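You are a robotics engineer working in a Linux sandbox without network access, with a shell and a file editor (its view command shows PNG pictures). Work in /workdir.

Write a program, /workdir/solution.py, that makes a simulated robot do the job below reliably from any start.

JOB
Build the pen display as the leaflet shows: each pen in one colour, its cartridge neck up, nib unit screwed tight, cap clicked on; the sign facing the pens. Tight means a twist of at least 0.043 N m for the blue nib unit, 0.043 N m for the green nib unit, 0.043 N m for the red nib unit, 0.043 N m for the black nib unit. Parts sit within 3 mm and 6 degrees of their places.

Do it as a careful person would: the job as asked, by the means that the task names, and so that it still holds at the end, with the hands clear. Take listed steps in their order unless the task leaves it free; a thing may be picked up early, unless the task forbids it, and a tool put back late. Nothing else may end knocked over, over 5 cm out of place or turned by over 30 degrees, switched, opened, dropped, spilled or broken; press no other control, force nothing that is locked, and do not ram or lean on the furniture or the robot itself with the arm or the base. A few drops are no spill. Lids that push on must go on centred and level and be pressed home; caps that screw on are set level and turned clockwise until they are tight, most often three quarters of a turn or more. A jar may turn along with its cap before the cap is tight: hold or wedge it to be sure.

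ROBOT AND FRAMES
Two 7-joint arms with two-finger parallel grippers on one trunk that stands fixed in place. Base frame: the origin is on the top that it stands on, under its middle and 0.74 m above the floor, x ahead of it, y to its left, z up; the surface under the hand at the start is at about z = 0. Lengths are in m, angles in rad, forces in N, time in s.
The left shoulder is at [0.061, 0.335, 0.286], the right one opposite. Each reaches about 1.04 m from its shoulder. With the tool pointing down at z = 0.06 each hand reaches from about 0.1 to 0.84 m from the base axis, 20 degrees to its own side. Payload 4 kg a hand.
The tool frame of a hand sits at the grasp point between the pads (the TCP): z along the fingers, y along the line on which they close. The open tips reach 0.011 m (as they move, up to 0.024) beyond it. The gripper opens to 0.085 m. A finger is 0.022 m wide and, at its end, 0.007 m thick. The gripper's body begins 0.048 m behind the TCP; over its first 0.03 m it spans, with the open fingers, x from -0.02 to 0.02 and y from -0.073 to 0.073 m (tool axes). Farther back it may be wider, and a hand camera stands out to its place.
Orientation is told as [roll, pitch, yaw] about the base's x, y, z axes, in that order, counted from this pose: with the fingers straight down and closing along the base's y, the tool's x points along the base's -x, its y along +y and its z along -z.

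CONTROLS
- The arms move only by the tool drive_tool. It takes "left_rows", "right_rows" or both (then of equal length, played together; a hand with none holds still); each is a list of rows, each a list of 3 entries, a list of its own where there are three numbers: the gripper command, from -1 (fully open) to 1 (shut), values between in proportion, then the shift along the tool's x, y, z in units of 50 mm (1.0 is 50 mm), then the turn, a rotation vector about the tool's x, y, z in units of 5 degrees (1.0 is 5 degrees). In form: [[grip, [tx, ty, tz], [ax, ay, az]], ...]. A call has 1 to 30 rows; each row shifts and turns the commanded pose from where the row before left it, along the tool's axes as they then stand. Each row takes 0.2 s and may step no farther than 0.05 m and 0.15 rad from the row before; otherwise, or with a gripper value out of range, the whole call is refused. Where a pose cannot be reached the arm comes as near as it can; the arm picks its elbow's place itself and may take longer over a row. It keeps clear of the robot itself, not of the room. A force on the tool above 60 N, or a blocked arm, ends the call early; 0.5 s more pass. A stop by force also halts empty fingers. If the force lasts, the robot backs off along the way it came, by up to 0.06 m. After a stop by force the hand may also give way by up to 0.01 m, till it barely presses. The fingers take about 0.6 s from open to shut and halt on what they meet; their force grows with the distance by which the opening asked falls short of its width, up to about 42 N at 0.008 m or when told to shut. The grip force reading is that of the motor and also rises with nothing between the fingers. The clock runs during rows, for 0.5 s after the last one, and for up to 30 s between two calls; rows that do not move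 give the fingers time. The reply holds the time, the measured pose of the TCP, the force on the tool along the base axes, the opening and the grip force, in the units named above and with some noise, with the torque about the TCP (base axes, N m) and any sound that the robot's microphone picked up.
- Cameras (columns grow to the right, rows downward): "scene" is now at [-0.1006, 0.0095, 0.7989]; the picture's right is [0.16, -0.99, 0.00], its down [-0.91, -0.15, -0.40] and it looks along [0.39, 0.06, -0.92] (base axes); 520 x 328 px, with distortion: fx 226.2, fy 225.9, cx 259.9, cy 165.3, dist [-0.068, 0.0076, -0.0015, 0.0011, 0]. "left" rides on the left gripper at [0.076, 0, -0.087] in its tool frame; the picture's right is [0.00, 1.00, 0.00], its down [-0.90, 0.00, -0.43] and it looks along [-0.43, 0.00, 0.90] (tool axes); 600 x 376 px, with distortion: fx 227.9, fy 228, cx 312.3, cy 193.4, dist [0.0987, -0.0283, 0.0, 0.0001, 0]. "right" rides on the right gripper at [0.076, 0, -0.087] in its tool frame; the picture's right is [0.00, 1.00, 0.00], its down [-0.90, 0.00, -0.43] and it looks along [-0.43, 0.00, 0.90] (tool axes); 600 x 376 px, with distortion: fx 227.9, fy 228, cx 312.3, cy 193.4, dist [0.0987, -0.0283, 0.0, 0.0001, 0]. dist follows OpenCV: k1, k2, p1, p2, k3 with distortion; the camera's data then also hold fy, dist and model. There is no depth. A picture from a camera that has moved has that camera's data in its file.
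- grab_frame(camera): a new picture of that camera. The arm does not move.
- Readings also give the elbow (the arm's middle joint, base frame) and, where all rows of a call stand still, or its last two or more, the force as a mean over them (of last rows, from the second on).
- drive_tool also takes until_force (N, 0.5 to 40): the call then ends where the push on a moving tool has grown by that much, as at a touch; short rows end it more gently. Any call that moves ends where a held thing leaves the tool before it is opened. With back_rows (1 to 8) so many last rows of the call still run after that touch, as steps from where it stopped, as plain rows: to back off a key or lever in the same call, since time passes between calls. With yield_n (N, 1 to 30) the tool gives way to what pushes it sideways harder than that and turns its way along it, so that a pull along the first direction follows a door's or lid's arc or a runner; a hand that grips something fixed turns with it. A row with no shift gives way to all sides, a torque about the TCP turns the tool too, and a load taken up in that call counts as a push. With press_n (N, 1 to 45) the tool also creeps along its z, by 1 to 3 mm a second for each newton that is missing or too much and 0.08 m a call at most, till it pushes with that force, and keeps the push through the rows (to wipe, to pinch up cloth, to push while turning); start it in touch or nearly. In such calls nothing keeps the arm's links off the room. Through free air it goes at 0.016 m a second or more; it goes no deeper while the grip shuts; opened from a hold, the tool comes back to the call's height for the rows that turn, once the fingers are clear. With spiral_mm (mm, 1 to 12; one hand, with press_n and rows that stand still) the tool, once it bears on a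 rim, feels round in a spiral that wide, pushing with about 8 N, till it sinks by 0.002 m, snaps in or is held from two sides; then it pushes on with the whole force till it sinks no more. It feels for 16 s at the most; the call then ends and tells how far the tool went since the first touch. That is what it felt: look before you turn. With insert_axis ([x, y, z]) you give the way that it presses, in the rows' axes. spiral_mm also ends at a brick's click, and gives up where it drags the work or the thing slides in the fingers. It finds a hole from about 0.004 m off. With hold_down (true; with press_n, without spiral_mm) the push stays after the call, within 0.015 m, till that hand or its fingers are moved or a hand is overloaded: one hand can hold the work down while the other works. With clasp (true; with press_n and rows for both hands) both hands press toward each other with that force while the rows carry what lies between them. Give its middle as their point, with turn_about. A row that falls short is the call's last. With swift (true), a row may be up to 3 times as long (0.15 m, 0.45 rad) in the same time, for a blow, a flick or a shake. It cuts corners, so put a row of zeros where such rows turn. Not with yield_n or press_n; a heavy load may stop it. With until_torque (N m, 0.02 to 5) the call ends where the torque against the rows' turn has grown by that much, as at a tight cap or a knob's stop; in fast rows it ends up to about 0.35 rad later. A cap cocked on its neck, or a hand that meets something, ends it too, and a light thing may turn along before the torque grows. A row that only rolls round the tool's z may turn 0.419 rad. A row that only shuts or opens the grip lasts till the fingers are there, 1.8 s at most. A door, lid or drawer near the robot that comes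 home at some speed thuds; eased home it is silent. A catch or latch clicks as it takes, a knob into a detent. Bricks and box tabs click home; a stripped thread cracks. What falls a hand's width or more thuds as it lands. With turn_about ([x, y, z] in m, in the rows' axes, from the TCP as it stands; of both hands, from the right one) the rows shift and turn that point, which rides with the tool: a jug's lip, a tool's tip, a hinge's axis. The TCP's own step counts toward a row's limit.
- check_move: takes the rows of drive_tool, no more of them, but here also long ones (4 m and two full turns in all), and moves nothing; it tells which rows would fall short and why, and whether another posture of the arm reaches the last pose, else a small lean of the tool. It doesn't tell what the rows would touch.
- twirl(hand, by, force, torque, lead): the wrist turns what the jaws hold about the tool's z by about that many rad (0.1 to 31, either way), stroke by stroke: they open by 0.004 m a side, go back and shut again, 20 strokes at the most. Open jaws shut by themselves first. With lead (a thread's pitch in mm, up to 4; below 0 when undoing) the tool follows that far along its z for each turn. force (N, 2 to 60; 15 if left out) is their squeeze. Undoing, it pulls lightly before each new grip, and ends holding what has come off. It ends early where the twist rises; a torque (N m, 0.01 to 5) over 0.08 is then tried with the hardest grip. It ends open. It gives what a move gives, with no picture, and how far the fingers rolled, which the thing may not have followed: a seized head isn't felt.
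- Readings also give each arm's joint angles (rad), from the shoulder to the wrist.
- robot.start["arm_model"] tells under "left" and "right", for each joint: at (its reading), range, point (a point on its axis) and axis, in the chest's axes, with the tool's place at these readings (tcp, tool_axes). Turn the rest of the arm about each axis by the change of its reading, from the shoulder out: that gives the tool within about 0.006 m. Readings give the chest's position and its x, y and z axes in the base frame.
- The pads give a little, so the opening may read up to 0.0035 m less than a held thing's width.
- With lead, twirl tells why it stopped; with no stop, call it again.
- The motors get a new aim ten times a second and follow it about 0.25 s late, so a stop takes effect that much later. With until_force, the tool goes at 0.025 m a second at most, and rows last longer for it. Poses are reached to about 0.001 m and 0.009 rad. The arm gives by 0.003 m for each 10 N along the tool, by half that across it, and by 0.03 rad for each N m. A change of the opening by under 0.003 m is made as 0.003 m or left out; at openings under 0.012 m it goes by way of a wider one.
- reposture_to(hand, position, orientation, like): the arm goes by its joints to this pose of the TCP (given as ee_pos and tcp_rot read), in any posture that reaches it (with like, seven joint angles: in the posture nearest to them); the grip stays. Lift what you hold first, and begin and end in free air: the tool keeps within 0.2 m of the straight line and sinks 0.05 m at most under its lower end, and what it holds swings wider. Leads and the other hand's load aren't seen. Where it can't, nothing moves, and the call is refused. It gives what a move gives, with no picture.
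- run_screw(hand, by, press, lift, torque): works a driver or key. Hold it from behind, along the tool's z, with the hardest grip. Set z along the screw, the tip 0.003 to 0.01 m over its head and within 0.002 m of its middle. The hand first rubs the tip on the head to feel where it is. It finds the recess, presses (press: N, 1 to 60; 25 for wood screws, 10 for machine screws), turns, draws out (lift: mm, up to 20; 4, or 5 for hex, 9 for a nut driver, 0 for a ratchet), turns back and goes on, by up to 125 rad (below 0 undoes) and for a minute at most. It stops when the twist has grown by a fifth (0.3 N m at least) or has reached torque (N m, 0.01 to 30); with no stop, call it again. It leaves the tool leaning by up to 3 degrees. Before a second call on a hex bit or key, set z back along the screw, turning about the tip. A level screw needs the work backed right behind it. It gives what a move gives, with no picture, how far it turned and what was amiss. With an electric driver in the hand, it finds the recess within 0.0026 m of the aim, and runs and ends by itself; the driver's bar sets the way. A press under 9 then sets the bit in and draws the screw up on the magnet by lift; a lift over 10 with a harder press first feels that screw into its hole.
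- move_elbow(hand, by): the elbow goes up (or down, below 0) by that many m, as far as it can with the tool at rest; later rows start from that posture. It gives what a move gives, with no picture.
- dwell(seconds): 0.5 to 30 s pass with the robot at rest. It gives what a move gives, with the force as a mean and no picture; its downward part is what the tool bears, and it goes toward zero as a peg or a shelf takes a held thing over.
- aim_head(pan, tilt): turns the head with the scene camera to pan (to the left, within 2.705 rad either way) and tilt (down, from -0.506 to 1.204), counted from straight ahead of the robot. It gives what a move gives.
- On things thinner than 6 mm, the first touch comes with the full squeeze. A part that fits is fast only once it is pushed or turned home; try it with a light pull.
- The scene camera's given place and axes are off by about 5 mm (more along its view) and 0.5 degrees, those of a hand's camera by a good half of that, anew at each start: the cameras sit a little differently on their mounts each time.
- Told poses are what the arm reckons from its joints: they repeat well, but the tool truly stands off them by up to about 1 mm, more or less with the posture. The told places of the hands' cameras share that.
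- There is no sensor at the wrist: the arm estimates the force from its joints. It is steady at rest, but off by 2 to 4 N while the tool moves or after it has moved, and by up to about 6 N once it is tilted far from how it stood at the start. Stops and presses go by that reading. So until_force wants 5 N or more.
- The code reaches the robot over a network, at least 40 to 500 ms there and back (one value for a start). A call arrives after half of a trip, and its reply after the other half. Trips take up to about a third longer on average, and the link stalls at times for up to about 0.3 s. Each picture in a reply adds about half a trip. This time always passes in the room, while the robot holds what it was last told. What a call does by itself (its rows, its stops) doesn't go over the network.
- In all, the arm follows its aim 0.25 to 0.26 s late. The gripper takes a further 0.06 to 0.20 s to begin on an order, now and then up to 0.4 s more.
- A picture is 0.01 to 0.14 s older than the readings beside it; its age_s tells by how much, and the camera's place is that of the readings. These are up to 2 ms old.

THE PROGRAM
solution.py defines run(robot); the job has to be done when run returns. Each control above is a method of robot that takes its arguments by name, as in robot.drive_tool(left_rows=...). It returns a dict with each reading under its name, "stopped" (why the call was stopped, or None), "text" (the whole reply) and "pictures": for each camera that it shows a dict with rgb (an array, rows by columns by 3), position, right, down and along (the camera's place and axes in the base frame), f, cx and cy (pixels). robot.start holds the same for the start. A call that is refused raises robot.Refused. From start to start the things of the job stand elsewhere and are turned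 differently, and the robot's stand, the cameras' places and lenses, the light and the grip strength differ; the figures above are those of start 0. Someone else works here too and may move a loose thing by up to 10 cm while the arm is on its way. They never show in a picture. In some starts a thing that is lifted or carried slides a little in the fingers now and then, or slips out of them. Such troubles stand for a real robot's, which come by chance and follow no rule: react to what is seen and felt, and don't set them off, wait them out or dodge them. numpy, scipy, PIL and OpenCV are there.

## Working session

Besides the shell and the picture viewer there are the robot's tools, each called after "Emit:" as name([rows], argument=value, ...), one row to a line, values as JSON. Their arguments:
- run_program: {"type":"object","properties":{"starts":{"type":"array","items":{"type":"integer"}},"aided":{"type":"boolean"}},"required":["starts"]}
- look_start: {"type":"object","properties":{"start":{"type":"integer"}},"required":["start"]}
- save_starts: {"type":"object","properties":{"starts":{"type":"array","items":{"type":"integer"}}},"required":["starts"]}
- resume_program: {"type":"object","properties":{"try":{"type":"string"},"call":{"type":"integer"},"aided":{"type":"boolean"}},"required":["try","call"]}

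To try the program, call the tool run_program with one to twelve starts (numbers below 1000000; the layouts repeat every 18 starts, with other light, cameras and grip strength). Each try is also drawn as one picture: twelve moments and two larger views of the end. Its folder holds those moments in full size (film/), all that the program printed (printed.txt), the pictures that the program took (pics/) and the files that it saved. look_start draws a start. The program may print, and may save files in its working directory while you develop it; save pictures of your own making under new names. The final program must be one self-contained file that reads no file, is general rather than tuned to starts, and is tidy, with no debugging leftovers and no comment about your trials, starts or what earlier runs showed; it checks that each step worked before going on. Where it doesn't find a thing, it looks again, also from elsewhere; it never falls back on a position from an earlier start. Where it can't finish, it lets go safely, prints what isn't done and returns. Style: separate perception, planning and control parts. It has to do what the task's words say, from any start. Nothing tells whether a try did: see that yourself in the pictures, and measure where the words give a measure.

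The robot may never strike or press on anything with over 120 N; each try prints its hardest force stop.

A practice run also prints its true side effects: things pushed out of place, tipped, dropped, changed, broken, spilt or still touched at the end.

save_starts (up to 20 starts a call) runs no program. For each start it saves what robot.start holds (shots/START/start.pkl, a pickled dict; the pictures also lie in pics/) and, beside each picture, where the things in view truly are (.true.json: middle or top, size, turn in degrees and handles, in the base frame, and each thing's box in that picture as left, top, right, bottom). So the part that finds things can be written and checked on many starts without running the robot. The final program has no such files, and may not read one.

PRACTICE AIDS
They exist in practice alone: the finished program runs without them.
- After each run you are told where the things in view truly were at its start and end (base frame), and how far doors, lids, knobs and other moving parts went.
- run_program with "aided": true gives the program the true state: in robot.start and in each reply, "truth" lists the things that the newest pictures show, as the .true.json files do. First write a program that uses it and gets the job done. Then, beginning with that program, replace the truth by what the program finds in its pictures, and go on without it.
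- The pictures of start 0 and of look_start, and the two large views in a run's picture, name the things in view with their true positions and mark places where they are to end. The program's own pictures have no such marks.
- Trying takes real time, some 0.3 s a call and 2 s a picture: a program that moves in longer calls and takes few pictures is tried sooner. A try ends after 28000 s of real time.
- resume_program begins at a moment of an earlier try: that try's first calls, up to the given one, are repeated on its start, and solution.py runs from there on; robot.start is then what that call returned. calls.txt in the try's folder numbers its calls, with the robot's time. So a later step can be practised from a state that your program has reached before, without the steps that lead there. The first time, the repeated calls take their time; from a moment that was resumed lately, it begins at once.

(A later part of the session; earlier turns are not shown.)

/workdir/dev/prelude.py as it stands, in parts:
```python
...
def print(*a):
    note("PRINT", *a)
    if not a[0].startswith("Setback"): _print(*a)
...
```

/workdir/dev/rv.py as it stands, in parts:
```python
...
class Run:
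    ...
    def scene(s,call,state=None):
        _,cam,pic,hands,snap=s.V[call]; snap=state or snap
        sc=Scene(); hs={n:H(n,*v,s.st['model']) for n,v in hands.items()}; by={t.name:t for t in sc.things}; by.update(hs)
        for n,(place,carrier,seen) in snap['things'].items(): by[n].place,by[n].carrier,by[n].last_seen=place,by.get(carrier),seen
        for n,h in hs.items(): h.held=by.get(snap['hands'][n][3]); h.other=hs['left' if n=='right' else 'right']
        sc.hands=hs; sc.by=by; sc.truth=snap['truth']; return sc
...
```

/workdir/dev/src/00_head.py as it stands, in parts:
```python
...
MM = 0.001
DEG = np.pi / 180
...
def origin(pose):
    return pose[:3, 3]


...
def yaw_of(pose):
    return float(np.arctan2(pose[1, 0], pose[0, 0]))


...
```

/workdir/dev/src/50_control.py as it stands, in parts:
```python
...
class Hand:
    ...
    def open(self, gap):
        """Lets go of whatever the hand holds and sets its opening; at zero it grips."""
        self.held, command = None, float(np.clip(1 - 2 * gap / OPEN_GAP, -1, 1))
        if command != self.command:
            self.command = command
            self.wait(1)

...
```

```bash
cd /workdir/dev; cat src/54_skills* src/60_job*
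```

```text
HOVER, ASIDE = 30 * MM, 22 * MM
HOME_WITHIN = 8.5 * MM
SNUG = 1.5 * MM
TIGHT = 0.1
CLICK_FORCES = (12, 19, 26, 33, 40, 45, 45)
THREAD_LEAD, THREAD_TURNS = 2 * MM, 3
PROBES = [0 * X] + [radius * MM * heading(angle * DEG) for radius, angles in (
    (1.2, (0, 180, 90, 270)), (1.9, (45, 225, 135, 315)), (2.8, (0, 180, 90, 270))) for angle in angles]


class Worker(Lookout):
    """The skills of the two hands."""

    def __init__(self, robot):
        super().__init__(robot)
        self.tried = {part: [] for part in self.scene.parts}
        self.clicked = set()

    def grasps(self, part, *ignored):
        return plan_grasps(self.hands, part, self.scene.seat(part), self.scene.known(part, *ignored), self.tried[part])

    def approaches(self, part, *ignored):
        """The best grasps of a part or, if it is hemmed in, every so often the best ways to draw it out."""
        grasps = self.grasps(part, *ignored)
        cramped = not grasps or grasps[0].room < SNUG and len(self.tried[part]) % 3
        if cramped and axis(part.pose)[2] < 0.5 and part.kind is not SIGN:
            return plan_drags(self.hands, part, self.scene.known(part, *ignored), self.tried[part]) or grasps
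        return grasps

    def in_the_way(self, part):
        """A loose neighbour that is easy to take away and makes a part hard to get at; None if there is none."""
        def trouble(*ignored):
            return min((option.cost + 3 * isinstance(option, Drag) for option in self.approaches(part, *ignored)),
                       default=np.inf)

        def roomy(thing):
            return any(grasp.room >= SNUG for grasp in self.grasps(thing)[:1])

        if roomy(part):
            return None
        near = [other for other in self.scene.loose() if other is not part and other.kind is not SIGN
                and np.linalg.norm(other.centre - part.centre) < 0.07 and roomy(other)]
        troubles = {None: trouble() - 3, **{other: trouble(other) for other in near}} if near else {None: 0}
        return min(troubles, key=troubles.get)

    def spread(self, hand, approach):
        """Sets the opening that an approach needs, clear of all things."""
        gap = approach.grip.opening if isinstance(approach, Grasp) else 0
        if clearance(transform(hand.pose, tool_points(round(gap / MM), False)), self.scene.known(), AMPLE) < AMPLE:
            hand.rise(STAND_OFF)
        hand.open(gap)

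    def come_near(self, hand, outer, inner):
        """Goes to a pose in front of a part, unless the hand is about there already; False if there is no way."""
        there = hand.off(outer) < 12 * MM and hand.can_follow(interpolate(hand.pose, inner))
        return there or self.reach(hand, outer, [inner])

    def pick(self, part):
        """Goes near a part and looks at it afresh; then picks it up, or else makes room around it."""
        options, views = self.approaches(part), []
        if not options:
            self.look_around(part.centre)
            raise Setback(f'no way was found to take hold of the {part.name}')
        hand = options[0].hand
        self.park(hand.other)
        self.spread(hand, options[0])
        if not part.carrier:
            views += self.look(hand, [part.centre], 0.17, [origin(options[0].stand_off @ CAMERA_IN_TOOL) - part.centre])
        if not any(self.reach(hand, option.stand_off, [option.tool]) for option in options if option.hand is hand):
            self.tried[part] += [option.tool for option in options if option.hand is hand][:4]
            raise Setback(f'there was no way to the {part.name}')
        views.append(hand.view())
        self.scene.review(part.centre, views, part)
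        if not self.scene.confirm(part, views):
            self.look_around(part.last_seen)
            raise Setback(f'the {part.name} was not where it had been seen')
        options = self.approaches(part)
        for option in options:
            handy = option.hand is hand and option.cost < options[0].cost + 4
            if handy and self.come_near(hand, option.stand_off, option.tool):
                self.tried[part].append(option.tool)
                self.spread(hand, option)
                return self.take(part, option) if isinstance(option, Grasp) else self.draw_out(part, option)
        raise Setback(f'the {part.name} called for another approach')

    def take(self, part, grasp):
        hand, tool, grip = grasp.hand, grasp.tool, grasp.grip
        note('take', part.name, hand.name, grasp.cost, grasp.room / MM, grip.cost, grip.opening / MM)  # DEV
        hand.settle(tool @ shift(-Z * 35 * MM), axis(tool))
        if hand.feel(tool, 8) and distance(hand.pose, tool) > 2 * MM:
            hand.withdraw()
            raise Setback(f'the fingers met something on the way to the {part.name}')
        hand.open(0)
        note('shut', hand.gap / MM, grip.width / MM, origin(inverse(tool) @ hand.pose) / MM)  # DEV
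        if not max(grip.width - 5.7 * MM, EMPTY_GAP) < hand.gap < grip.width + 5.7 * MM:
            hand.open(grip.opening)
            hand.withdraw()
            part.put(None)
            self.look_around(part.last_seen)
            raise Setback(f'the fingers did not close on the {part.name}')
        standing = axis(part.pose)[2] > 0.9
        part.put(hand.pose @ gripped(inverse(hand.pose) @ part.pose, part.kind, hand.gap), hand)
        hand.held = part
        if standing:
            hand.rise(0.09)
        else:
            hand.withdraw(0.09)

    def draw_out(self, part, drag):
        """Rolls or pushes a part that lies against something toward the open."""
        hand, tool = drag.hand, drag.tool
        hand.settle(tool @ shift(-Z * 14 * MM), axis(tool))
        touched = bool(hand.line(tool @ shift(Z * 5 * MM * drag.rolling), 1.2 * MM, until_force=5.5))
        note('drag', part.name, hand.name, drag.rolling, drag.cost, drag.move / MM, touched, origin(inverse(tool) @ hand.pose) / MM)  # DEV
        if touched >= drag.rolling and origin(inverse(tool) @ hand.pose)[2] > -3 * MM:
            hand.line(shift(drag.stroke) @ hand.pose, 2.5 * MM, until_force=15)
            part.put(shift(drag.move / 2) @ part.pose)
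        hand.withdraw()
        part.put(None)
        self.look_around(part.last_seen)

    def hand_over(self, giver):
        """Passes a part that is held from the side to the other hand, which takes it by its upper end."""
        part, taker = giver.held, giver.other
        self.look_across(giver)
        if (relative := takeover(part.kind, part.place, giver.gap)) is None:
            return
        width = top_grip(part.kind)[1]
        taker.withdraw()
        taker.open(width + 14 * MM)
        if not self.reach(giver, offering(giver)):
            raise Setback(f'the {part.name} could not be held out')
        tools = sorted((giver.pose @ relative @ turn(Z * roll) for roll in (0, np.pi)),
                       key=lambda tool: awkwardness(taker, tool))
        tool = next((tool for tool in tools if self.reach(taker, tool @ shift(-Z * 0.065), [tool])), None)
        if tool is None:
            raise Setback(f'the {taker.name} hand could not get to the {part.name}')
        taker.settle(tool @ shift(-Z * 38 * MM), axis(tool))
        if taker.feel(tool, 8) and distance(taker.pose, tool) > 5 * MM:
            taker.withdraw()
            raise Setback(f'the {taker.name} hand met something on the way to the {part.name}')
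        taker.open(0)
        note('shut', taker.gap / MM, width / MM, origin(inverse(tool) @ taker.pose) / MM)  # DEV
        if not width - 4 * MM < taker.gap < width + 5.7 * MM:
            taker.open(width + 14 * MM)
            taker.withdraw()
            raise Setback(f'the {taker.name} hand did not get hold of the {part.name}')
        part.put(taker.pose @ gripped(inverse(taker.pose) @ part.pose, part.kind, taker.gap), taker)
        giver.held, taker.held = None, part
        giver.open(giver.gap + 25 * MM)
        giver.withdraw()

    def set_down(self, hand):
        """Puts what a hand holds down on a free bit of the table."""
        part = hand.held
        self.park(hand.other)
        for tool in free_places(hand, self.scene.known(part)):
            if self.reach(hand, shift(Z * STAND_OFF) @ tool, [tool]):
                hand.line(shift(Z * 15 * MM) @ tool)
                hand.feel(shift(-Z * 4 * MM) @ tool)
                part.put(part.pose)
                hand.open(hand.gap + 14 * MM)
                hand.withdraw()
                return
        raise Setback(f'there was no free place for the {part.name}')

    def hover(self, hands, part, place, opening):
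        """Brings a hand over a seat as if it held the part at a place in its fingers, and looks at the seat afresh.

        Gives the hand, its view, and the pose in which it would have the part at the seat.
        """
        scene, kind = self.scene, part.kind
        above = shift(Z * (kind.entry - kind.seat + HOVER))
        for hand, yaw in seatings(hands, kind, scene.seat(part), place, opening, scene.known(part)):
            self.park(hand.other)
            tool = scene.seat(part) @ turn(Z * yaw) @ inverse(place)
            if any(self.reach(hand, above @ tool @ shift(Y * aside), [tool]) for aside in (ASIDE, -ASIDE, 0)):
                view = hand.view()
                if not scene.follow(scene.stand, [view]):
                    self.recover_stand()
                    raise Setback('the stand was not where it had been seen')
                if kind in (CARTRIDGE, NIB, CAP):
                    scene.follow_barrel(part.colour, view)
                fresh = scene.seat(part) @ turn(Z * yaw) @ inverse(place)
                note('hover', hand.name, (origin(fresh) - origin(tool)) / MM)  # DEV
                if distance(fresh, tool) > 10 * MM:
                    raise Setback('the stand had been moved')
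                return hand, view, fresh
        raise Setback(f'there was no way to the place of the {part.name}')

    def set_in(self, hand):
        """Lowers the part that a hand holds upright into its seat and lets go of it."""
        part, kind = hand.held, hand.held.kind
        part.place = gripped(part.place, kind, hand.gap, (-1) ** len(self.tried[part]))
        for _ in range(3):
            self.inspect(hand)
            _, view, tool = self.hover([hand], part, part.place, hand.gap + 12 * MM)
            seat = tool @ part.place
            if kind is SIGN or confirm_held(part, view):
                break
        tool, hand.heard = seat @ inverse(part.place), ''
        self.tried[part].append(tool)
        if kind is SIGN:
            self.lower_into_slot(hand, tool)
        else:
            hand.settle(shift(Z * (kind.entry - kind.seat + 4 * MM)) @ tool)
            (self.lower_into_hole if kind in (BARREL, BOTTLE) else self.lower_onto_pen)(hand, tool)
        if hand.above(tool) > HOME_WITHIN:
            hand.rise(kind.entry - kind.seat + HOVER - hand.above(tool))
            raise Setback(f'the {part.name} did not go in')
        if 'snap' in hand.heard:
            self.clicked.add(part)
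        self.scene.delivered.add(part)
        part.put(shift(Z * THREAD_LEAD * THREAD_TURNS * (kind is NIB)) @ self.scene.seat(part), self.scene.stand)
        hand.open(hand.gap + 12 * MM)
        hand.withdraw()

    @staticmethod
    def lower_into_hole(hand, tool):
        """Feels a part down into a hole of the stand, and rubs round for the hole if it lands on the rim."""
        hand.feel(shift(-Z * 3 * MM) @ tool)
        note('lowered', hand.held.name, (origin(hand.pose) - origin(tool)) / MM, hand.gap / MM)  # DEV
        if hand.above(tool) > HOME_WITHIN:
            hand.wait(2, press_n=8, spiral_mm=3, insert_axis=(-hand.pose[2, :3]).tolist())
            note('spiral', (origin(hand.pose) - origin(tool)) / MM)  # DEV

    @staticmethod
    def lower_onto_pen(hand, tool):
        """Feels a part down onto a pen. The pen would lean along with rubbing, so the part is lifted between tries."""
        for attempt, aside in enumerate(PROBES):
            if attempt:
                hand.rise(4 * MM)
                hand.line(shift(aside + Z * (hand.above(tool) + 2 * MM)) @ tool)
            hand.feel(shift(aside - Z * 3 * MM) @ tool)
            note('lowered', hand.held.name, aside / MM, (origin(hand.pose) - origin(tool)) / MM)  # DEV
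            if hand.above(tool) < HOME_WITHIN:
                break

    def lower_into_slot(self, hand, tool):
        """Leads the sign into its slot by one lower corner, and levels it with that corner at the slot's end."""
        def at(*way):
            return corner_first(tool @ sign.place, *way) @ inverse(sign.place)

        def room(pose):
            return min(hand.arm.ease(pose), clearance(transform(pose, tool_points(3, False)), self.scene.known(sign), 0.03))

        sign = hand.held
        side = max((1, -1), key=lambda side: room(at(side, 15, 0, -8, 15)))
        hand.settle(at(side, 15, 0, -8, 26))
        for across in (0, 0.9, -0.9, 1.8, -1.8, 2.7, -2.7, 3.6, -3.6):
            if across:
                hand.rise(4 * MM)
                hand.line(at(side, 15, across, -8, 27))
            hand.feel(at(side, 15, across, -8, 14))
            note('corner', side, across, (origin(hand.pose) - origin(at(side, 15, 0, -8, 0))) / MM)  # DEV
            if hand.above(at(side, 15, across, -8, 14)) < 4 * MM:
                levelling = zip((12, 9, 6, 4, 2, 0), (-5, -2, 0, 1, 1.5, 1.5))
                hand.move([at(side, tilt, across, along, 14) for tilt, along in levelling], until_force=12)
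                note('levelled', (origin(hand.pose) - origin(tool)) / MM, rotation_of(inverse(tool) @ hand.pose) / DEG)  # DEV
                hand.feel(at(side, 0, across, 0.5, -3), 8)
                note('lowered', (origin(hand.pose) - origin(tool)) / MM)  # DEV
                break

    def screw(self, nib):
        """Screws a nib unit that sits on its barrel tight: until the twist has risen twice in a row."""
        grip, width = top_grip(NIB)
        hand, _, tool = self.hover(self.hands, nib, inverse(grip), width + 12 * MM)
        hand.open(width + 12 * MM)
        height = origin(nib.pose)[2] - origin(self.scene.seat(nib))[2]
        hand.settle(shift(Z * (height + 25 * MM)) @ tool)
        if hand.feel(shift(Z * height) @ tool, 8) and hand.above(tool) > height + 3 * MM:
            hand.withdraw()
            raise Setback(f'the fingers met something on the way to the {nib.name}')
        nib.put(self.scene.seat(nib), self.scene.stand)
        stops, left = 0, 2 * np.pi * THREAD_TURNS + 2
        for _ in range(6):
            reply = hand.call('twirl', hand=hand.name, by=max(left, 3), force=20, torque=TIGHT, lead=THREAD_LEAD / MM)
            rolled, twisted = reply['fingers rolled'], 'twist' in (reply['stopped'] or '')
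            note('twirl', rolled, reply['stopped'], hand.gap / MM, (origin(hand.pose) - origin(tool)) / MM)  # DEV
            left, stops = left - rolled, (stops + 1 if rolled < 0.5 else 1) * twisted
            if stops == 2 or hand.gap < width + 4 * MM:
                break
        hand.command = 1 - 2 * hand.gap / OPEN_GAP
        hand.withdraw()
        if hand.gap < width + 4 * MM:
            nib.put(None)
        if stops < 2:
            raise Setback(f'the {nib.name} did not come tight')

    def press(self, part):
        """Feels for a part's top with the shut fingertips and presses it home, a cap until it clicks."""
        place = inverse(pose_along(Z * (part.kind.length + fingertip(0)), -Z, Y))
        hand, _, tool = self.hover(self.hands, part, place, 0)
        hand.open(0)
        hand.settle(shift(Z * (HOME_WITHIN + 5 * MM)) @ tool)
        hand.heard = ''
        if not hand.feel(shift(-Z * 6 * MM) @ tool):
            hand.rise(STAND_OFF)
            part.put(None)
            raise Setback(f'the {part.name} was not felt in its place')
        clicks = part.kind is CAP and part not in self.clicked
        for force in CLICK_FORCES if clicks else CLICK_FORCES[:1]:
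            if 'snap' not in hand.heard and (clicks or hand.above(tool) > 2 * MM):
                hand.move([shift(Z * hand.above(tool)) @ tool] * 8, press_n=force)
                note('press', force, hand.heard, (origin(hand.pose) - origin(tool)) / MM)  # DEV
        height = hand.above(tool)
        note('pressed', part.name, height / MM)  # DEV
        if 'snap' in hand.heard:
            self.clicked.add(part)
        hand.rise(STAND_OFF)
        if height > 3 * MM or part.kind is CAP and part not in self.clicked:
            raise Setback(f'the {part.name} did not go home')


# ======================================================================================================
# The job
# ======================================================================================================

PATIENCE = 40
OPEN, FASTENED, DOUBTED, DONE = range(4)


class Job:
    """Works through the leaflet's steps in their order, and checks each before the next.

    A part is open until it is fastened in its place, and done once it is seen there. If it isn't seen it is
    doubted, until the fingers have found it there.
    """

    def __init__(self, robot):
        self.worker = Worker(robot)
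        self.scene = self.worker.scene
        self.stage = dict.fromkeys(self.scene.parts, OPEN)
        self.effort = dict.fromkeys(self.scene.parts, 0)
        self.setbacks_in_a_row = 0

    def advance(self, part):
        """Takes the next step toward having a part in its place."""
        worker, hand = self.worker, part.carrier
        if burdened := [other for other in worker.hands if other.held not in (None, part)]:
            worker.set_down(burdened[0])
        elif part.place is None:
            if not worker.search(part):
                self.effort[part] += PATIENCE // 5
                raise Setback(f'the {part.name} was not found')
        elif part.carrier is self.scene.stand:
            (worker.screw if part.kind is NIB else worker.press)(part)
            self.stage[part] = DONE if self.stage[part] == DOUBTED else FASTENED
        elif hand not in worker.hands:
            worker.pick(worker.in_the_way(part) or part)
        elif self.setbacks_in_a_row >= 5 and part.kind is not SIGN:
            worker.set_down(hand)
        elif upright_in_hand(part.place) and can_seat(hand, part.kind, self.scene.seat(part), part.place):
            worker.set_in(hand)
            self.stage[part] = OPEN if part.kind in (NIB, CAP) and part not in worker.clicked else FASTENED
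        elif not upright_in_hand(part.place) and takeover(part.kind, part.place, hand.gap) is not None:
            worker.hand_over(hand)
        else:
            worker.set_down(hand)

    def urgency(self, part):
        """A part in hand or on the stand comes first, then the one that is easiest to grasp."""
        if part.place is None:
            return 30 + 3 * self.effort[part]
        if part.carrier is self.scene.stand or part.carrier in self.worker.hands:
            return -1
        return min((grasp.cost for grasp in self.worker.grasps(part)), default=25) + 3 * max(self.effort[part] - 2, 0)

    def check(self, parts):
        """Looks at a step's parts from several sides, first from the front."""
        scene = self.scene
        middle = np.mean([transform(scene.seat(part), part.kind.length * Z) for part in parts], axis=0)
        sides = np.array([-Y, -X, Y, X]) @ scene.stand.pose[:3, :3].T
        views = self.worker.look(self.worker.nearest_hand(middle), middle + 0.04 * sides[:3], 0.17, 0.07 * sides[1:])
        if not scene.follow(scene.stand, views):
            self.worker.recover_stand()
            raise Setback('the stand was not where it had been seen')
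        for part in parts:
            self.stage[part] = DONE if scene.shows_seated(part, views) else DOUBTED

    def complete(self, kind):
        """Carries out one step of the leaflet; False if the patience with a part has run out."""
        while parts := [part for part in self.scene.parts if part.kind is kind and self.stage[part] != DONE]:
            checkpoint(self)  # DEV
            left = [part for part in parts if self.stage[part] != FASTENED]
            part = min(left, key=self.urgency) if left else parts[0]
            self.effort[part] += 1
            if self.effort[part] > PATIENCE:
                return False
            try:
                note('==', part.name if left else 'check', self.effort[part])  # DEV
                if self.setbacks_in_a_row % 4 == 2:
                    self.worker.regroup()
                if left:
                    self.advance(part)
                else:
                    self.check(parts)
                self.setbacks_in_a_row = 0
            except Setback as setback:
                print(f'Setback: {setback}.')
                self.setbacks_in_a_row += 1
        return True

    def carry_out(self):
        for _ in range(3):
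            try:
                if resumed(self): break  # DEV
                self.worker.survey()
                break
            except Setback as setback:
                print(f'Setback: {setback}.')
        else:
            return
        for kind in LEAFLET_STEPS:
            if not self.complete(kind):
                return

    def wind_up(self):
        """Puts down whatever is still held, takes the hands clear and tells what isn't done."""
        for hand in sorted(self.worker.hands, key=lambda hand: not hand.held):
            for _ in range(3):
                try:
                    if hand.held:
                        self.worker.set_down(hand)
                    self.worker.park(hand)
                    break
                except Setback as setback:
                    print(f'Setback: {setback}.')
        missing = [part.name for part in self.scene.parts if self.stage[part] != DONE]
        print('Not done: ' + ', '.join(missing) + '.' if missing else 'The display is built.')


def run(robot):
    robot = watched(robot)  # DEV
    job = Job(robot)
    try:
        job.carry_out()
    except robot.Refused as refusal:
        print(f'The robot refused a call: {refusal}')
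    job.wind_up()
```

```bash
cd /workdir/dev; cat rv.py sv.py why.py lg.sh sm.sh prelude.py; ls /workdir /workdir/dev; ls -d /workdir/*/020* /workdir/*/*020* 2>/dev/null | head -20
```

```text
"""run viewer helpers"""
exec(open('/workdir/dev/lib.py').read())
class H:
    def can_follow(s,p): return True
    def __init__(s,name,pose,gap,joints,model):
        s.name,s.pose,s.gap,s.joints=name,pose,gap,joints; s.side=1 if name=='left' else -1; s.held=None
        s.arm=Arm(model['arm_model'][name],np.array(model['chest position'])); s.home=pose_along([.33,s.side*.3,.36],-Z,X)
class Run:
    def __init__(s,name):
        s.dir=f'/workdir/runs/{name}'; s.st=pickle.load(open(s.dir+'/state.pkl','rb')); s.V={v[0]:v for v in s.st['views']}
    def scene(s,call,state=None):
        _,cam,pic,hands,snap=s.V[call]; snap=state or snap
        sc=Scene(); hs={n:H(n,*v,s.st['model']) for n,v in hands.items()}; by={t.name:t for t in sc.things}; by.update(hs)
        for n,(place,carrier,seen) in snap['things'].items(): by[n].place,by[n].carrier,by[n].last_seen=place,by.get(carrier),seen
        for n,h in hs.items(): h.held=by.get(snap['hands'][n][3]); h.other=hs['left' if n=='right' else 'right']
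        sc.hands=hs; sc.by=by; sc.truth=snap['truth']; return sc
    def view(s,call):
        _,cam,pic,hands,snap=s.V[call]
        F=sorted(glob.glob(s.dir+'/pics/*.png'),key=lambda f:int(os.path.basename(f).split('_')[0])); n0=os.path.basename(F[0]).split('_')[0]
        F=[f for f in F if not os.path.basename(f).startswith('000_')][-len(s.V):]; f=[F[sorted(s.V).index(call)]]; assert cam in f[0]
        rgb=cv2.imread(f[0])[:,:,::-1].copy(); m=Mount(); m.correction,m.calibrated=s.st['views'][-1][4]['hands'][cam][:2]
        o='left' if cam=='right' else 'right'
        v=View({**pic,'rgb':rgb},m,[hands[cam][:2],hands[o][:2]]); v.rgb=rgb; v.cam=cam; v.call=call; return v
    def show(s,call,at=None,size=60,sc=5,items=None,after=False):
        v=s.view(call); S=s.scene(call,s.st['states'][min(k for k in s.st['states'] if k>=call)] if after else None)
        if items is None: items=[(t.shape,t.pose) for t in S.known() if t.shape is not MAST and (t.centre-v.eye)@axis(v.pose)>0.05]
        im=draw(v,items,sc)
        if at is not None:
            P=S.by[at].centre if isinstance(at,str) and S.by[at].place is not None else S.by[at].last_seen if isinstance(at,str) else at
            x,y=np.clip(v.project(P),size,[600-size,376-size]).astype(int); im=im[(y-size)*sc:(y+size)*sc,(x-size)*sc:(x+size)*sc]
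        return label(im,f'{call} {v.cam}')
if __name__=='__main__' and len(sys.argv)>2 and sys.argv[0].endswith('rv.py'):
    r=Run(sys.argv[1]); at=None if sys.argv[2]=='-' else sys.argv[2]; calls=[int(a) for a in sys.argv[3:]]
    calls=[min(r.V,key=lambda k:(abs(k-c),k)) for c in calls]
    sheet([r.show(c,at,sc=4,size=55) if at else r.show(c,sc=1 if len(calls)>4 else 2 if len(calls)<3 else 1) for c in calls],4 if at else 3 if len(calls)>2 else 1)
"""sv.py RUN...: replay the survey offline"""
exec(open('/workdir/dev/rv.py').read().split("if __name__")[0])
import resource
def survey(run,verbose=True):
    global note
    r=Run(run); calls=sorted(r.V); last=min(r.st['states']) if r.st['states'] else 999; todo=[c for c in calls if c<=last]
    class Rb: start=r.st['model']
    L=Lookout(Rb); L.park=lambda h:0; L.reach=lambda *a:True
    def view(h):
        v=r.view(todo.pop(0)); assert v.cam==h.name,(v.cam,v.call); v.mount=h.mount; del v.rgb; return v
    Hand.view=view; Hand.line=lambda *a,**k:0
    got=[]; note=lambda *a: got.append(a); t0=time.process_time(); L.survey()
    old=r.scene(calls[0],r.st['states'][last])
    print(run,'cpu %.0f'%(time.process_time()-t0),'MB',resource.getrusage(0).ru_maxrss//1024,'left',len(todo),'changed',[(t.name,None if t.place is None or old.by[t.name].place is None else round(np.linalg.norm(t.centre-old.by[t.name].centre)/MM,1)) for t in L.scene.things if t.place is None or old.by[t.name].place is None or np.linalg.norm(t.centre-old.by[t.name].centre)>1.5*MM])
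    return L,got
if sys.argv[0].endswith('sv.py'):
    for a in sys.argv[1:]: survey(a)
def why(hand,goal,things,then=(),n=3):
    start=hand.pose; things=things+arm_things(hand.other); body=tool_points(round(hand.gap/MM),False)
    if hand.held: body=np.vstack([body,transform(hand.held.place,hand.held.shape.hull(14*MM))])
    g=[(t.name,round(float(clearance(transform(goal,body),[t],.02))/MM,1)) for t in things]; g=[x for x in g if x[1]<12]
    print('  goal',g,'ease %.3f'%hand.arm.ease(goal),'ROUTE' if plan_route(hand,goal,list(then),things) else 'none')
    if g: return
    onward=[p for a,b in zip([goal,*then],then) for p in interpolate(a,b)]; k=0
    for path in ways(start,goal,hand.home):
        dense=[p for a,b in zip([start]+path,path) for p in interpolate(a,b,.024,.1)]; post=hand.arm.follow(hand.joints,path+onward)
        if not post: continue
        fa=np.vstack([np.linspace(*hand.arm.forward(j)[1][[3,5]],6) for j in post[::-2]])
        print('   ',len(path),[(t.name,round(float(c)/MM,1)) for t in things if (c:=clearance(swept(dense,body),[t],MARGIN))<MARGIN*.8],'fore',[(t.name,round(float(c)/MM)) for t in things if (c:=clearance(fa,[t],.07))<.07],'cam %.3f'%min(hand.arm.camera_room(*(lambda a:(a[0],a[1][3]))(hand.arm.forward(j))) for j in post),post[-1]); k+=1
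        if k>=n: break
    if not k: print('    no way can be followed')
#!/bin/bash
# lg.sh RUN from to [pattern to drop]
awk -v a=${2:-0} -v b=${3:-99999} '$1+0>=a && $1+0<=b && $2 ~ /^[0-9.]+$/' /workdir/runs/$1/log.txt | grep -Ev "${4:-settle|follow|move_elbow}" | sed -E 's/ +/ /g; s/\[ /[/g; s/ \]/]/g' | cut -c1-${W:-150}
#!/bin/bash
# sm.sh RUN : condensed story
awk '$2 ~ /^[0-9.]+$/' /workdir/runs/$1/log.txt | sed -E 's/ +/ /g; s/\[ /[/g; s/ \]/]/g; s/^ //' | python3 -c "
import sys,re
out=[];last=None
for l in sys.stdin:
    w=l.split(); c=w[0]; k=w[2] if len(w)>2 else ''
    def nm(i):
        return w[i][:3]+('.'+{'barrel':'B','cartridge':'c','nib':'N','cap':'C','ink':'I','sign':'S'}.get(w[i+1],'?'))
    if k=='==' and w[3]!='check':
        if nm(3)!=last: out.append('\n'*('cartridge' not in l and 'barrel' not in l and 0)+'|'+c+' '+nm(3))
        last=nm(3)
    elif k=='take': out.append('T'+('' if nm(3)==last else '('+nm(3)+')')+('' if float(w[-3])>1.5 else '~'+w[-3]))
    elif k=='drag': out.append(('R' if 'True' in w[5:8][:3] and w[[i for i,x in enumerate(w) if x in('left','right')][0]+1]=='True' else 'P')+c)
    elif k=='PRINT': out.append('<'+c+' '+' '.join(w[4:])[:70]+'>')
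    elif k=='spiral': out.append('sp')
    elif k=='inspect': out.append('i')
    elif k=='lowered': out.append('l')
    elif k=='corner': out.append('k')
    elif k=='pressed': out.append('p')
    elif k=='twirl': out.append('t')
    elif k=='==': out.append('|chk'); last=None
    elif k=='!' and 'move_elbow' not in l and 'snap' not in l and 'sank' not in l: out.append('!'+c+' '+' '.join(w[3:])[:${W:-50}]+';')
s=' '.join(out)
s=re.sub(r'(<\d+ ([^>]*)>)( <\d+ \2>)+',r'\1*',s); s=re.sub(r'(?<=[ilTtkp]) (?=[ilTtkp](?: |$))','',s)
s=re.sub(r'\|\d+ \w+\.\w (Til|Tiil|Tilp|Tiilp|Tiiltt+|Tiltt+) (?=\|)','. ',s)
s=re.sub(r'the (\w+) (barrel|cartridge|nib unit|cap|ink bottle|sign) ','',s); print(s)"

# ---------------------------------------------------------------- development hooks
import pickle, time, os, traceback
np.set_printoptions(suppress=True, precision=2, linewidth=200)
cv2.setNumThreads(1)
LOG = open('log.txt', 'w'); DEVS = dict(calls=0, t=0.0, truth={}, views=[], states={}, job=None, t0=time.time())
KN = {BARREL: 'pen barrel', CARTRIDGE: 'ink cartridge', NIB: 'nib unit', CAP: 'pen cap', BOTTLE: 'ink bottle'}
def note(*a):
    LOG.write(f"{DEVS['calls']:4d} {DEVS['t']:6.1f} " + ' '.join(f'{x:.2f}' if isinstance(x, (float, np.floating)) else str(x) for x in a) + '\n'); LOG.flush()
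_print = print
def print(*a):
    note("PRINT", *a)
    if not a[0].startswith("Setback"): _print(*a)
def tname(p): return 'pen sign' if p.kind is SIGN else p.colour + ' ' + KN[p.kind]
def part_error(part, pose):
    t = DEVS['truth'].get(tname(part)); c = transform(pose, part.shape.centre)
    return f'at {c * 1000} tilt {angle_between(axis(pose), Z) / DEG:.0f}' + (f" err {(c - t['centre']) * 1000} tt {t['tilt']}" if t else '')
def place_change(a, b):
    return f'd{(origin(b) - origin(a)) / MM} r{rotation_of(b @ inverse(a)) / DEG}'
def note_reply(hand, control, reply):
    extra = [l for l in reply['text'].split('\n') if 'heard' in l or 'out of reach' in l]
    st = reply['stopped']
    if extra or control in ('reposture_to', 'move_elbow') or (st and 'as much as was asked' not in st and 'twist' not in st):
        note('  !', hand.name, control, (st or '')[:160], [e[-110:] for e in extra], *([hand.joints, hand.other.joints] if 'reach' in str(extra) and control == 'drive_tool' else []))
def snapshot(job):
    sc = job.scene
    return dict(things={t.name: (t.place, getattr(t.carrier, 'name', None), t.last_seen) for t in sc.things},
                hands={h.name: (h.mount.correction, h.mount.calibrated, h.command, h.held and h.held.name) for h in job.worker.hands},
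                stage={p.name: v for p, v in job.stage.items()}, tried={p.name: list(v) for p, v in job.worker.tried.items()}, clicked=[p.name for p in job.worker.clicked], delivered=[p.name for p in sc.delivered], truth=dict(DEVS['truth']))
def restore(job, st):
    by = {t.name: t for t in job.scene.things}; by.update({h.name: h for h in job.worker.hands})
    for n, (place, carrier, seen) in st['things'].items():
        by[n].place, by[n].carrier, by[n].last_seen = place, by.get(carrier), seen
    for n, (c, cal, cmd, held) in st['hands'].items():
        h = by[n]; h.mount.correction, h.mount.calibrated, h.command, h.held = c, cal, cmd, by.get(held)
    job.stage.update({by[n]: v for n, v in (st.get('stage') or {**dict.fromkeys(st['fastened'], FASTENED), **dict.fromkeys(st['done'], DONE)}).items()}); job.worker.tried.update({by[n]: v for n, v in st.get('tried', {}).items()}); DEVS['truth'].update(st['truth'])
    job.worker.clicked = {by[n] for n in st.get('clicked', ())}; job.scene.delivered = {by[n] for n in st.get('delivered', ())}
def dump():
    pickle.dump({k: DEVS[k] for k in ('views', 'states', 'model')}, open('state.pkl', 'wb'))
def checkpoint(job):
    DEVS['states'][DEVS['calls']] = snapshot(job); dump()
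    if STOP and STOP(job): raise SystemExit
def resumed(job):
    DEVS['job'] = job
    if RESUME:
        restore(job, pickle.load(open(RESUME[0], 'rb'))['states'][RESUME[1]]); DEVS['calls'] = RESUME[1]
    return bool(RESUME)
class watched:
    def __init__(self, robot):
        self.robot, self.start, self.Refused = robot, dict(robot.start), robot.Refused
        if RESUME:
            m = pickle.load(open(RESUME[0], 'rb'))['model']
            for k in m: self.start.setdefault(k, m[k])
        DEVS['model'] = {k: v for k, v in self.start.items() if k not in ('pictures', 'truth')}
    def __getattr__(self, name):
        def call(**k):
            r = getattr(self.robot, name)(**k); DEVS['calls'] += 1; DEVS['t'] = r.get('time_s', DEVS['t'])
            for t in r.get('truth', ()): DEVS['truth'][t['name']] = t
            if name == 'grab_frame':
                job = DEVS['job']; pic = {a: b for a, b in r['pictures'][k['camera']].items() if a != 'rgb'}
                DEVS['views'].append((DEVS['calls'], k['camera'], pic, {h.name: (h.pose, h.gap, h.joints) for h in job.worker.hands}, snapshot(job)))
            return r
        return call
_run = run
def run(robot):
    try: _run(robot)
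    except SystemExit: pass
    except Exception: note(traceback.format_exc()); raise
    finally: dump(); note('real', time.time() - DEVS['t0'], 'cpu', time.process_time())
/workdir:
dev
pics
runs
shots
solution.py
start0
truth.py

/workdir/dev:
build.py
collect.py
collect2.py
crop.py
e1.py
e2.py
e3.py
e4.py
e5.py
e6.py
ed.py
g1.py
g2.py
g3.py
g4.py
g5.py
g6.py
k1.py
k2.py
kin0.py
lg.sh
lib.py
m1.py
m2.py
m3.py
met.py
mount0.pkl
mounts.pkl
p1.py
p2.py
p3.py
p4.py
prelude.py
rv.py
scene0.pkl
scene1.pkl
scene10.pkl
scene11.pkl
scene12.pkl
scene13.pkl
scene14.pkl
scene15.pkl
scene16.pkl
scene17.pkl
scene19.pkl
scene2.pkl
scene3.pkl
scene4.pkl
scene5.pkl
scene6.pkl
scene7.pkl
scene8.pkl
scene9.pkl
sheet.py
show.py
sm.sh
src
src_015
src_016
sv.py
why.py
xlib.py
/workdir/runs/020_start40
/workdir/runs/020_start40
/workdir/runs/020_start43
/workdir/runs/020_start43
/workdir/runs/020_start45
/workdir/runs/020_start45
/workdir/runs/020_start46
/workdir/runs/020_start46
/workdir/runs/020_start47
/workdir/runs/020_start47
/workdir/runs/020_start48
/workdir/runs/020_start48
/workdir/runs/020_start49
/workdir/runs/020_start49
/workdir/runs/020_start51
/workdir/runs/020_start51
/workdir/runs/020_start52
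/workdir/runs/020_start52
/workdir/runs/020_start53
/workdir/runs/020_start53
```

```bash
cd /workdir/dev; cp -r src src_020; for r in 40 43 45 46 47 48 49 51 52 53; do echo "== $r"; grep -E "calibrate|follow" ../runs/020_start$r/log.txt | head -7 | sed -E 's/ +/ /g'; done; ./lg.sh 020_start53 0 150 xxx | head -40
```

```text
== 40
 91 123.4 calibrate 4 4 0.41 [ 3.31 2.1 -0.21]
 112 159.4 calibrate 4 4 0.27 [ 3.53 -1.95 3.25]
 124 179.4 follow rack 0.91 [-0.46 0.22 0.17]
 154 221.8 follow stand 0.33 [-0.71 -0.8 -0.69]
 154 221.8 follow peg board 0.27 [ 2.11 -2.2 -0.55]
 154 221.8 follow tray 0.22 [-2.19 -4.22 0.28]
 161 260.9 follow rack 1.00 [ 0.04 -0.05 0.21]
== 43
 89 118.5 calibrate 4 4 0.53 [-0.54 0.7 1.22]
 110 152.2 calibrate 4 4 0.25 [ 1.36 -0.1 1.55]
 122 172.3 follow rack 0.89 [ 0.17 -0.12 0.19]
 154 219.8 follow stand 1.00 [ 0.68 -0.66 0.35]
 154 219.8 follow peg board 0.67 [-0.69 -0.68 -0.25]
 154 219.8 follow tray 0.55 [-0.2 1.06 -0.37]
 161 259.3 follow rack 1.00 [ 0.18 -0.09 0.09]
== 45
 92 142.1 calibrate 4 4 0.44 [-2.46 1.7 -3.49]
 112 177.9 calibrate 4 4 0.26 [ 0.93 -1.34 -4.27]
 126 204.0 follow rack 0.87 [-0.71 0.33 0.32]
 154 245.2 follow stand 0.76 [ 3.43 -0.54 1.28]
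 154 245.2 follow peg board 0.42 [-0.21 -0.88 -1.03]
 154 245.2 follow tray 0.39 [-3.98 -2.61 -0.09]
 161 285.0 follow rack 1.00 [-0.22 0.15 0.14]
== 46
 92 150.8 calibrate 4 4 0.36 [ 0.36 -1.41 -3.18]
 113 190.8 calibrate 4 4 0.25 [-0.06 -0.1 0.55]
 127 220.5 follow rack 0.83 [-0.58 0.21 0.22]
 158 274.1 follow stand 0.96 [ 2.31 1.83 -0.37]
 158 274.1 follow peg board 0.75 [ 0.89 0.08 -0.8 ]
 158 274.1 follow tray 0.62 [ 0.27 2.04 -3.42]
 165 316.1 follow rack 1.00 [-0.22 -0.12 0.26]
== 47
 89 140.8 calibrate 4 4 0.26 [-0.66 0. -3.62]
 111 180.6 calibrate 4 4 0.11 [ 2.36 -2.6 -3.54]
 123 204.8 follow rack 0.91 [-0.77 -0.58 0.14]
 151 247.8 follow stand 0.98 [ 1.11 -0.03 0.32]
 151 247.8 follow peg board 0.82 [-0.18 -0.63 -0.78]
 151 247.8 follow tray 0.75 [-0.03 -0.11 -1.71]
 158 289.7 follow rack 1.00 [0.07 0.15 0.02]
== 48
 90 118.0 calibrate 4 4 0.35 [0.8 2.6 6.56]
 111 153.0 calibrate 4 4 0.30 [0.23 2.24 2.07]
 125 180.1 follow rack 0.84 [-1.88 -0.43 0.05]
 154 221.3 follow stand 0.73 [1.21 1.06 0.79]
 154 221.3 follow peg board 0.45 [ 1.76 -0.13 -0.63]
 154 221.3 follow tray 0.42 [-1.4 -1.54 -0.79]
 161 251.2 follow rack 1.00 [-0.44 1.05 0.19]
== 49
 97 151.5 calibrate 4 4 0.39 [1.72 0.16 1.57]
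 121 193.8 calibrate 4 4 0.19 [-1.19 -1.06 -5.28]
 133 216.3 follow rack 0.91 [-0.41 -0.11 0.14]
 163 268.2 follow stand 1.00 [ 0.61 0.54 -0.14]
 163 268.2 follow peg board 0.80 [ 0.99 -0.31 -0.22]
 163 268.2 follow tray 0.52 [ 0.27 1.02 -1.41]
 170 308.7 follow rack 1.00 [ 0.34 -0.37 -0.01]
== 51
 93 122.6 calibrate 4 4 0.30 [-0.45 1.09 -3.65]
 113 155.3 calibrate 4 4 0.28 [-1.58 1.15 5.41]
 126 177.1 follow rack 0.88 [1.06 1.08 0.28]
 156 214.3 follow stand 0.77 [-1.64 -3.18 1.59]
 156 214.3 follow peg board 0.54 [-1.58 -0.26 0.31]
 156 214.3 follow tray 0.52 [-0.04 2.51 -2.83]
 163 253.5 follow rack 1.00 [-0.49 -0.06 0.27]
== 52
 90 119.2 calibrate 4 4 0.33 [-2.61 -3.22 -6.9 ]
 110 149.1 calibrate 4 4 0.35 [ 1.66 -0.1 -4.33]
 122 168.2 follow rack 0.90 [0.33 0.1 0.03]
 149 203.5 follow stand 0.97 [-1.27 0.12 -0.02]
 149 203.5 follow peg board 0.84 [-0.06 0.08 -0.29]
 149 203.5 follow tray 0.65 [ 0.23 1.38 -2.45]
 156 239.0 follow rack 1.00 [ 0.1 -0.05 0.44]
== 53
 89 120.9 calibrate 4 4 0.25 [ 0.68 3.82 -2.57]
 110 155.4 calibrate 4 4 0.20 [ 1.98 -2.07 3.39]
 122 175.4 follow rack 0.91 [-0.29 -0.08 0.12]
 153 220.1 follow stand 0.60 [ 2.92 3.98 -2.28]
 153 220.1 follow peg board 0.30 [-1.06 -0.26 -0.31]
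 153 220.1 follow tray 0.24 [ 2.56 0.26 -1.16]
 160 259.5 follow rack 1.00 [ 0.1 -0.04 0.19]
 51 70.1 ! right move_elbow ['right hand out of reach, approached as far as the arm can: row 1']
 69 93.5 ! right move_elbow ['right hand out of reach, approached as far as the arm can: row 1']
 71 94.6 furniture stand 0.34 [306. -138. 0.] -36.00
 71 94.6 furniture leaflet 0.19 [588. -114. 0.] -84.00
 78 109.8 ! right move_elbow ['right hand out of reach, approached as far as the arm can: row 1']
 87 119.8 ! right move_elbow ['right hand out of reach, approached as far as the arm can: row 1']
 89 120.9 furniture stand 0.24 [303. -138. 0.] -36.00
 89 120.9 calibrate 4 4 0.25 [0.68 3.82 -2.57]
 104 150.8 ! left move_elbow ['left hand out of reach, approached as far as the arm can: row 1']
 110 155.4 furniture stand 0.22 [306. -141. 0.] -36.00
 110 155.4 calibrate 4 4 0.20 [1.98 -2.07 3.39]
 110 155.4 furniture rack 0.24 [336. 129. 0.] -90.00
 110 155.4 furniture peg board 0.15 [336. -399. 0.] -90.00
 110 155.4 furniture leaflet 0.15 [588. -114. 0.] -84.00
 110 155.4 furniture tray 0.23 [555. -546. 0.] -90.00
 122 175.4 follow rack 0.91 [-0.29 -0.08 0.12]
 122 175.4 found teal sign 0.75 at [393.06 129.57 61.36] tilt 0 err [0.06 -0.43 0.36] tt 0
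 122 175.4 found blue barrel 0.42 at [335.43 104.9 49.53] tilt 0 err [0.43 -0.1 0.53] tt 0
 122 175.4 found blue cartridge 0.58 at [282.87 153.83 42.65] tilt 1 err [-0.13 -1.17 -0.35] tt 0
 122 175.4 found green barrel 0.50 at [334.74 205.12 48.87] tilt 0 err [-0.26 0.12 -0.13] tt 0
 122 175.4 found green cartridge 0.28 at [283.83 54.42 42.34] tilt 0 err [0.83 -0.58 -0.66] tt 0
 122 175.4 found red barrel 0.47 at [336.3 54.97 49.52] tilt 0 err [1.3 -0.03 0.52] tt 0
 122 175.4 found red cartridge 0.60 at [282.71 204.81 42.33] tilt 0 err [-0.29 -0.19 -0.67] tt 0
 122 175.4 found black barrel 0.34 at [335.56 154.48 48.93] tilt 1 err [0.56 -0.52 -0.07] tt 0
 122 175.4 found black cartridge 0.56 at [283.25 104.32 42.2] tilt 0 err [0.25 -0.68 -0.8] tt 0
 125 182.2 ! left move_elbow ['left hand out of reach, approached as far as the arm can: row 1']
 137 199.2 ! right move_elbow ['right hand out of reach, approached as far as the arm can: row 1']
 142 204.0 ! right move_elbow ['right hand out of reach, approached as far as the arm can: row 1']
```

```bash
cd /workdir/dev; export OMP_NUM_THREADS=1 OPENBLAS_NUM_THREADS=1; cat lib.py; cat > c1.py <<'E'
exec(open('/workdir/dev/rv.py').read().split("if __name__")[0])
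r=Run(sys.argv[1]); calls=sorted(r.V); last=min(r.st['states'])
tr=r.st['states'][last]['truth']
for k,t in tr.items():
    if not any(w in k for w in ('barrel','cartridge','nib','cap','bottle')): print(k,{a:b for a,b in t.items() if a not in('box','name')})
S=r.scene(calls[0],r.st['states'][last])
for t in S.furniture: print(t.name,origin(t.pose)/MM,yaw_of(t.pose)/DEG)
E
python c1.py 020_start53
```

```text
import glob,pickle,time,sys,os
import numpy as np, cv2
np.set_printoptions(suppress=True,precision=2,linewidth=170)
def note(*a): print(*[round(x,2) if isinstance(x,float) else x for x in a]) if VERB else None
VERB=False
def part_error(part,pose): return ''
for _f in sorted(glob.glob('/workdir/dev/src/*.py')):
    exec(compile(open(_f).read(),_f,'exec'))
STARTS=[0,1,19]+list(range(2,18))
def load(s): return pickle.load(open(sorted(glob.glob(f'/workdir/runs/*_start{s}/data.pkl'))[-1],'rb'))
def tpose(t):
    """true pose, origin at the middle"""
    a=(t['yaw']-90)*DEG; ti=t['tilt']*DEG
    if t['tilt']==0: return shift(t['centre'])@turn(Z*t['yaw']*DEG)
    return pose_along(t['centre'],heading(a)*np.sin(ti)+Z*np.cos(ti),heading(a+np.pi/2))
def rdpose(rd,h):
    p=shift(rd[h+'_ee_pos']); p[:3,:3]=Rotation.from_euler('xyz',rd[h+'_tcp_rot']).as_matrix()@np.diag([-1.,1,-1]); return p
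def rawproj(p,P):
    q=(P-p['position'])@np.c_[p['right'],p['down'],p['along']]; x=q[...,:2]/q[...,2:]; r2=(x*x).sum(-1,keepdims=True)
    return x*(1+p['dist'][0]*r2+p['dist'][1]*r2*r2)*p['f']+[p['cx'],p['cy']]
def sheet(ims,cols,name='a'):
    H=max(i.shape[0] for i in ims);W=max(i.shape[1] for i in ims)
    ims=[np.pad(i,((0,H-i.shape[0]),(0,W-i.shape[1]),(0,0))) for i in ims]
    while len(ims)%cols: ims.append(np.zeros_like(ims[0]))
    cv2.imwrite(f'/workdir/pics/{name}.png',np.vstack([np.hstack(ims[i:i+cols]) for i in range(0,len(ims),cols)])[:,:,::-1])
def label(im,t):
    im=np.ascontiguousarray(im); cv2.putText(im,str(t),(3,12),0,0.42,(255,255,0),1); return im
def views_of(d,mounts=None):
    mounts=mounts or {'left':Mount(),'right':Mount()}; out=[]
    for p in d['pics']:
        if p['tag'] in('away','gripper'): continue
        c=p['cam']; o='left' if c=='right' else 'right'
        v=View(p['pic'],mounts[c],[(rdpose(p['rd'],h),float(np.clip(p['rd'][h+'_finger_gap'],0,OPEN_GAP))) for h in(c,o)]); v.tag=p['tag']; v.cam=c; v.truth={t['name']:t for t in p['truth']}; v.rgb=p['pic']['rgb']; out.append(v)
    return out,mounts
def calibrated(s,M=[]):
    if not M: M.append(pickle.load(open('/workdir/dev/mounts.pkl','rb')))
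    d=load(s); V,m=views_of(d)
    for c in m: m[c].correction=M[0][s][c]; m[c].calibrated=True
    return d,V
def err(p,t,sym=360): return np.r_[(origin(p)[:2]-t['centre'][:2])*1000,(yaw_of(p)/DEG-t['yaw']+sym/2)%sym-sym/2]
def draw(v,items,sc=2,box=None):
    im=cv2.resize(v.rgb,None,fx=sc,fy=sc,interpolation=cv2.INTER_CUBIC)
    for sh,T in items:
        P=sh.outline(transform(inverse(T),v.eye),.0006)[0]
        for x,y in (v.project(transform(T,P))+.5)*sc-.5:
            if 0<=x<im.shape[1]-1 and 0<=y<im.shape[0]-1: im[round(y),round(x)]=(0,255,255)
    return im
if os.path.exists('/workdir/pics/a.png'): os.remove('/workdir/pics/a.png')
def place_change(a, b): return f'd{(origin(b) - origin(a)) / MM} r{rotation_of(b @ inverse(a)) / DEG}'
pen stand {'centre': [0.303, -0.137, 0.015], 'size': [0.24, 0.12, 0.03], 'yaw': -36.0, 'tilt': 0, 'foot_top_z': [0.0, 0.03]}
pen sign {'centre': [0.393, 0.13, 0.061], 'size': [0.09, 0.003, 0.11], 'yaw': -90.0, 'tilt': 0, 'foot_top_z': [0.006, 0.116]}
stand [ 306.5  -133.93   -2.28] -37.300846047630316
leaflet [ 586.89 -114.04    0.61] -83.67628524945069
rack [335.47 129.72   0.12] -89.68242314535412
peg board [ 335.84 -399.6    -0.29] -89.48203042077691
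tray [ 557.79 -545.87   -0.64] -89.93405182422674
```

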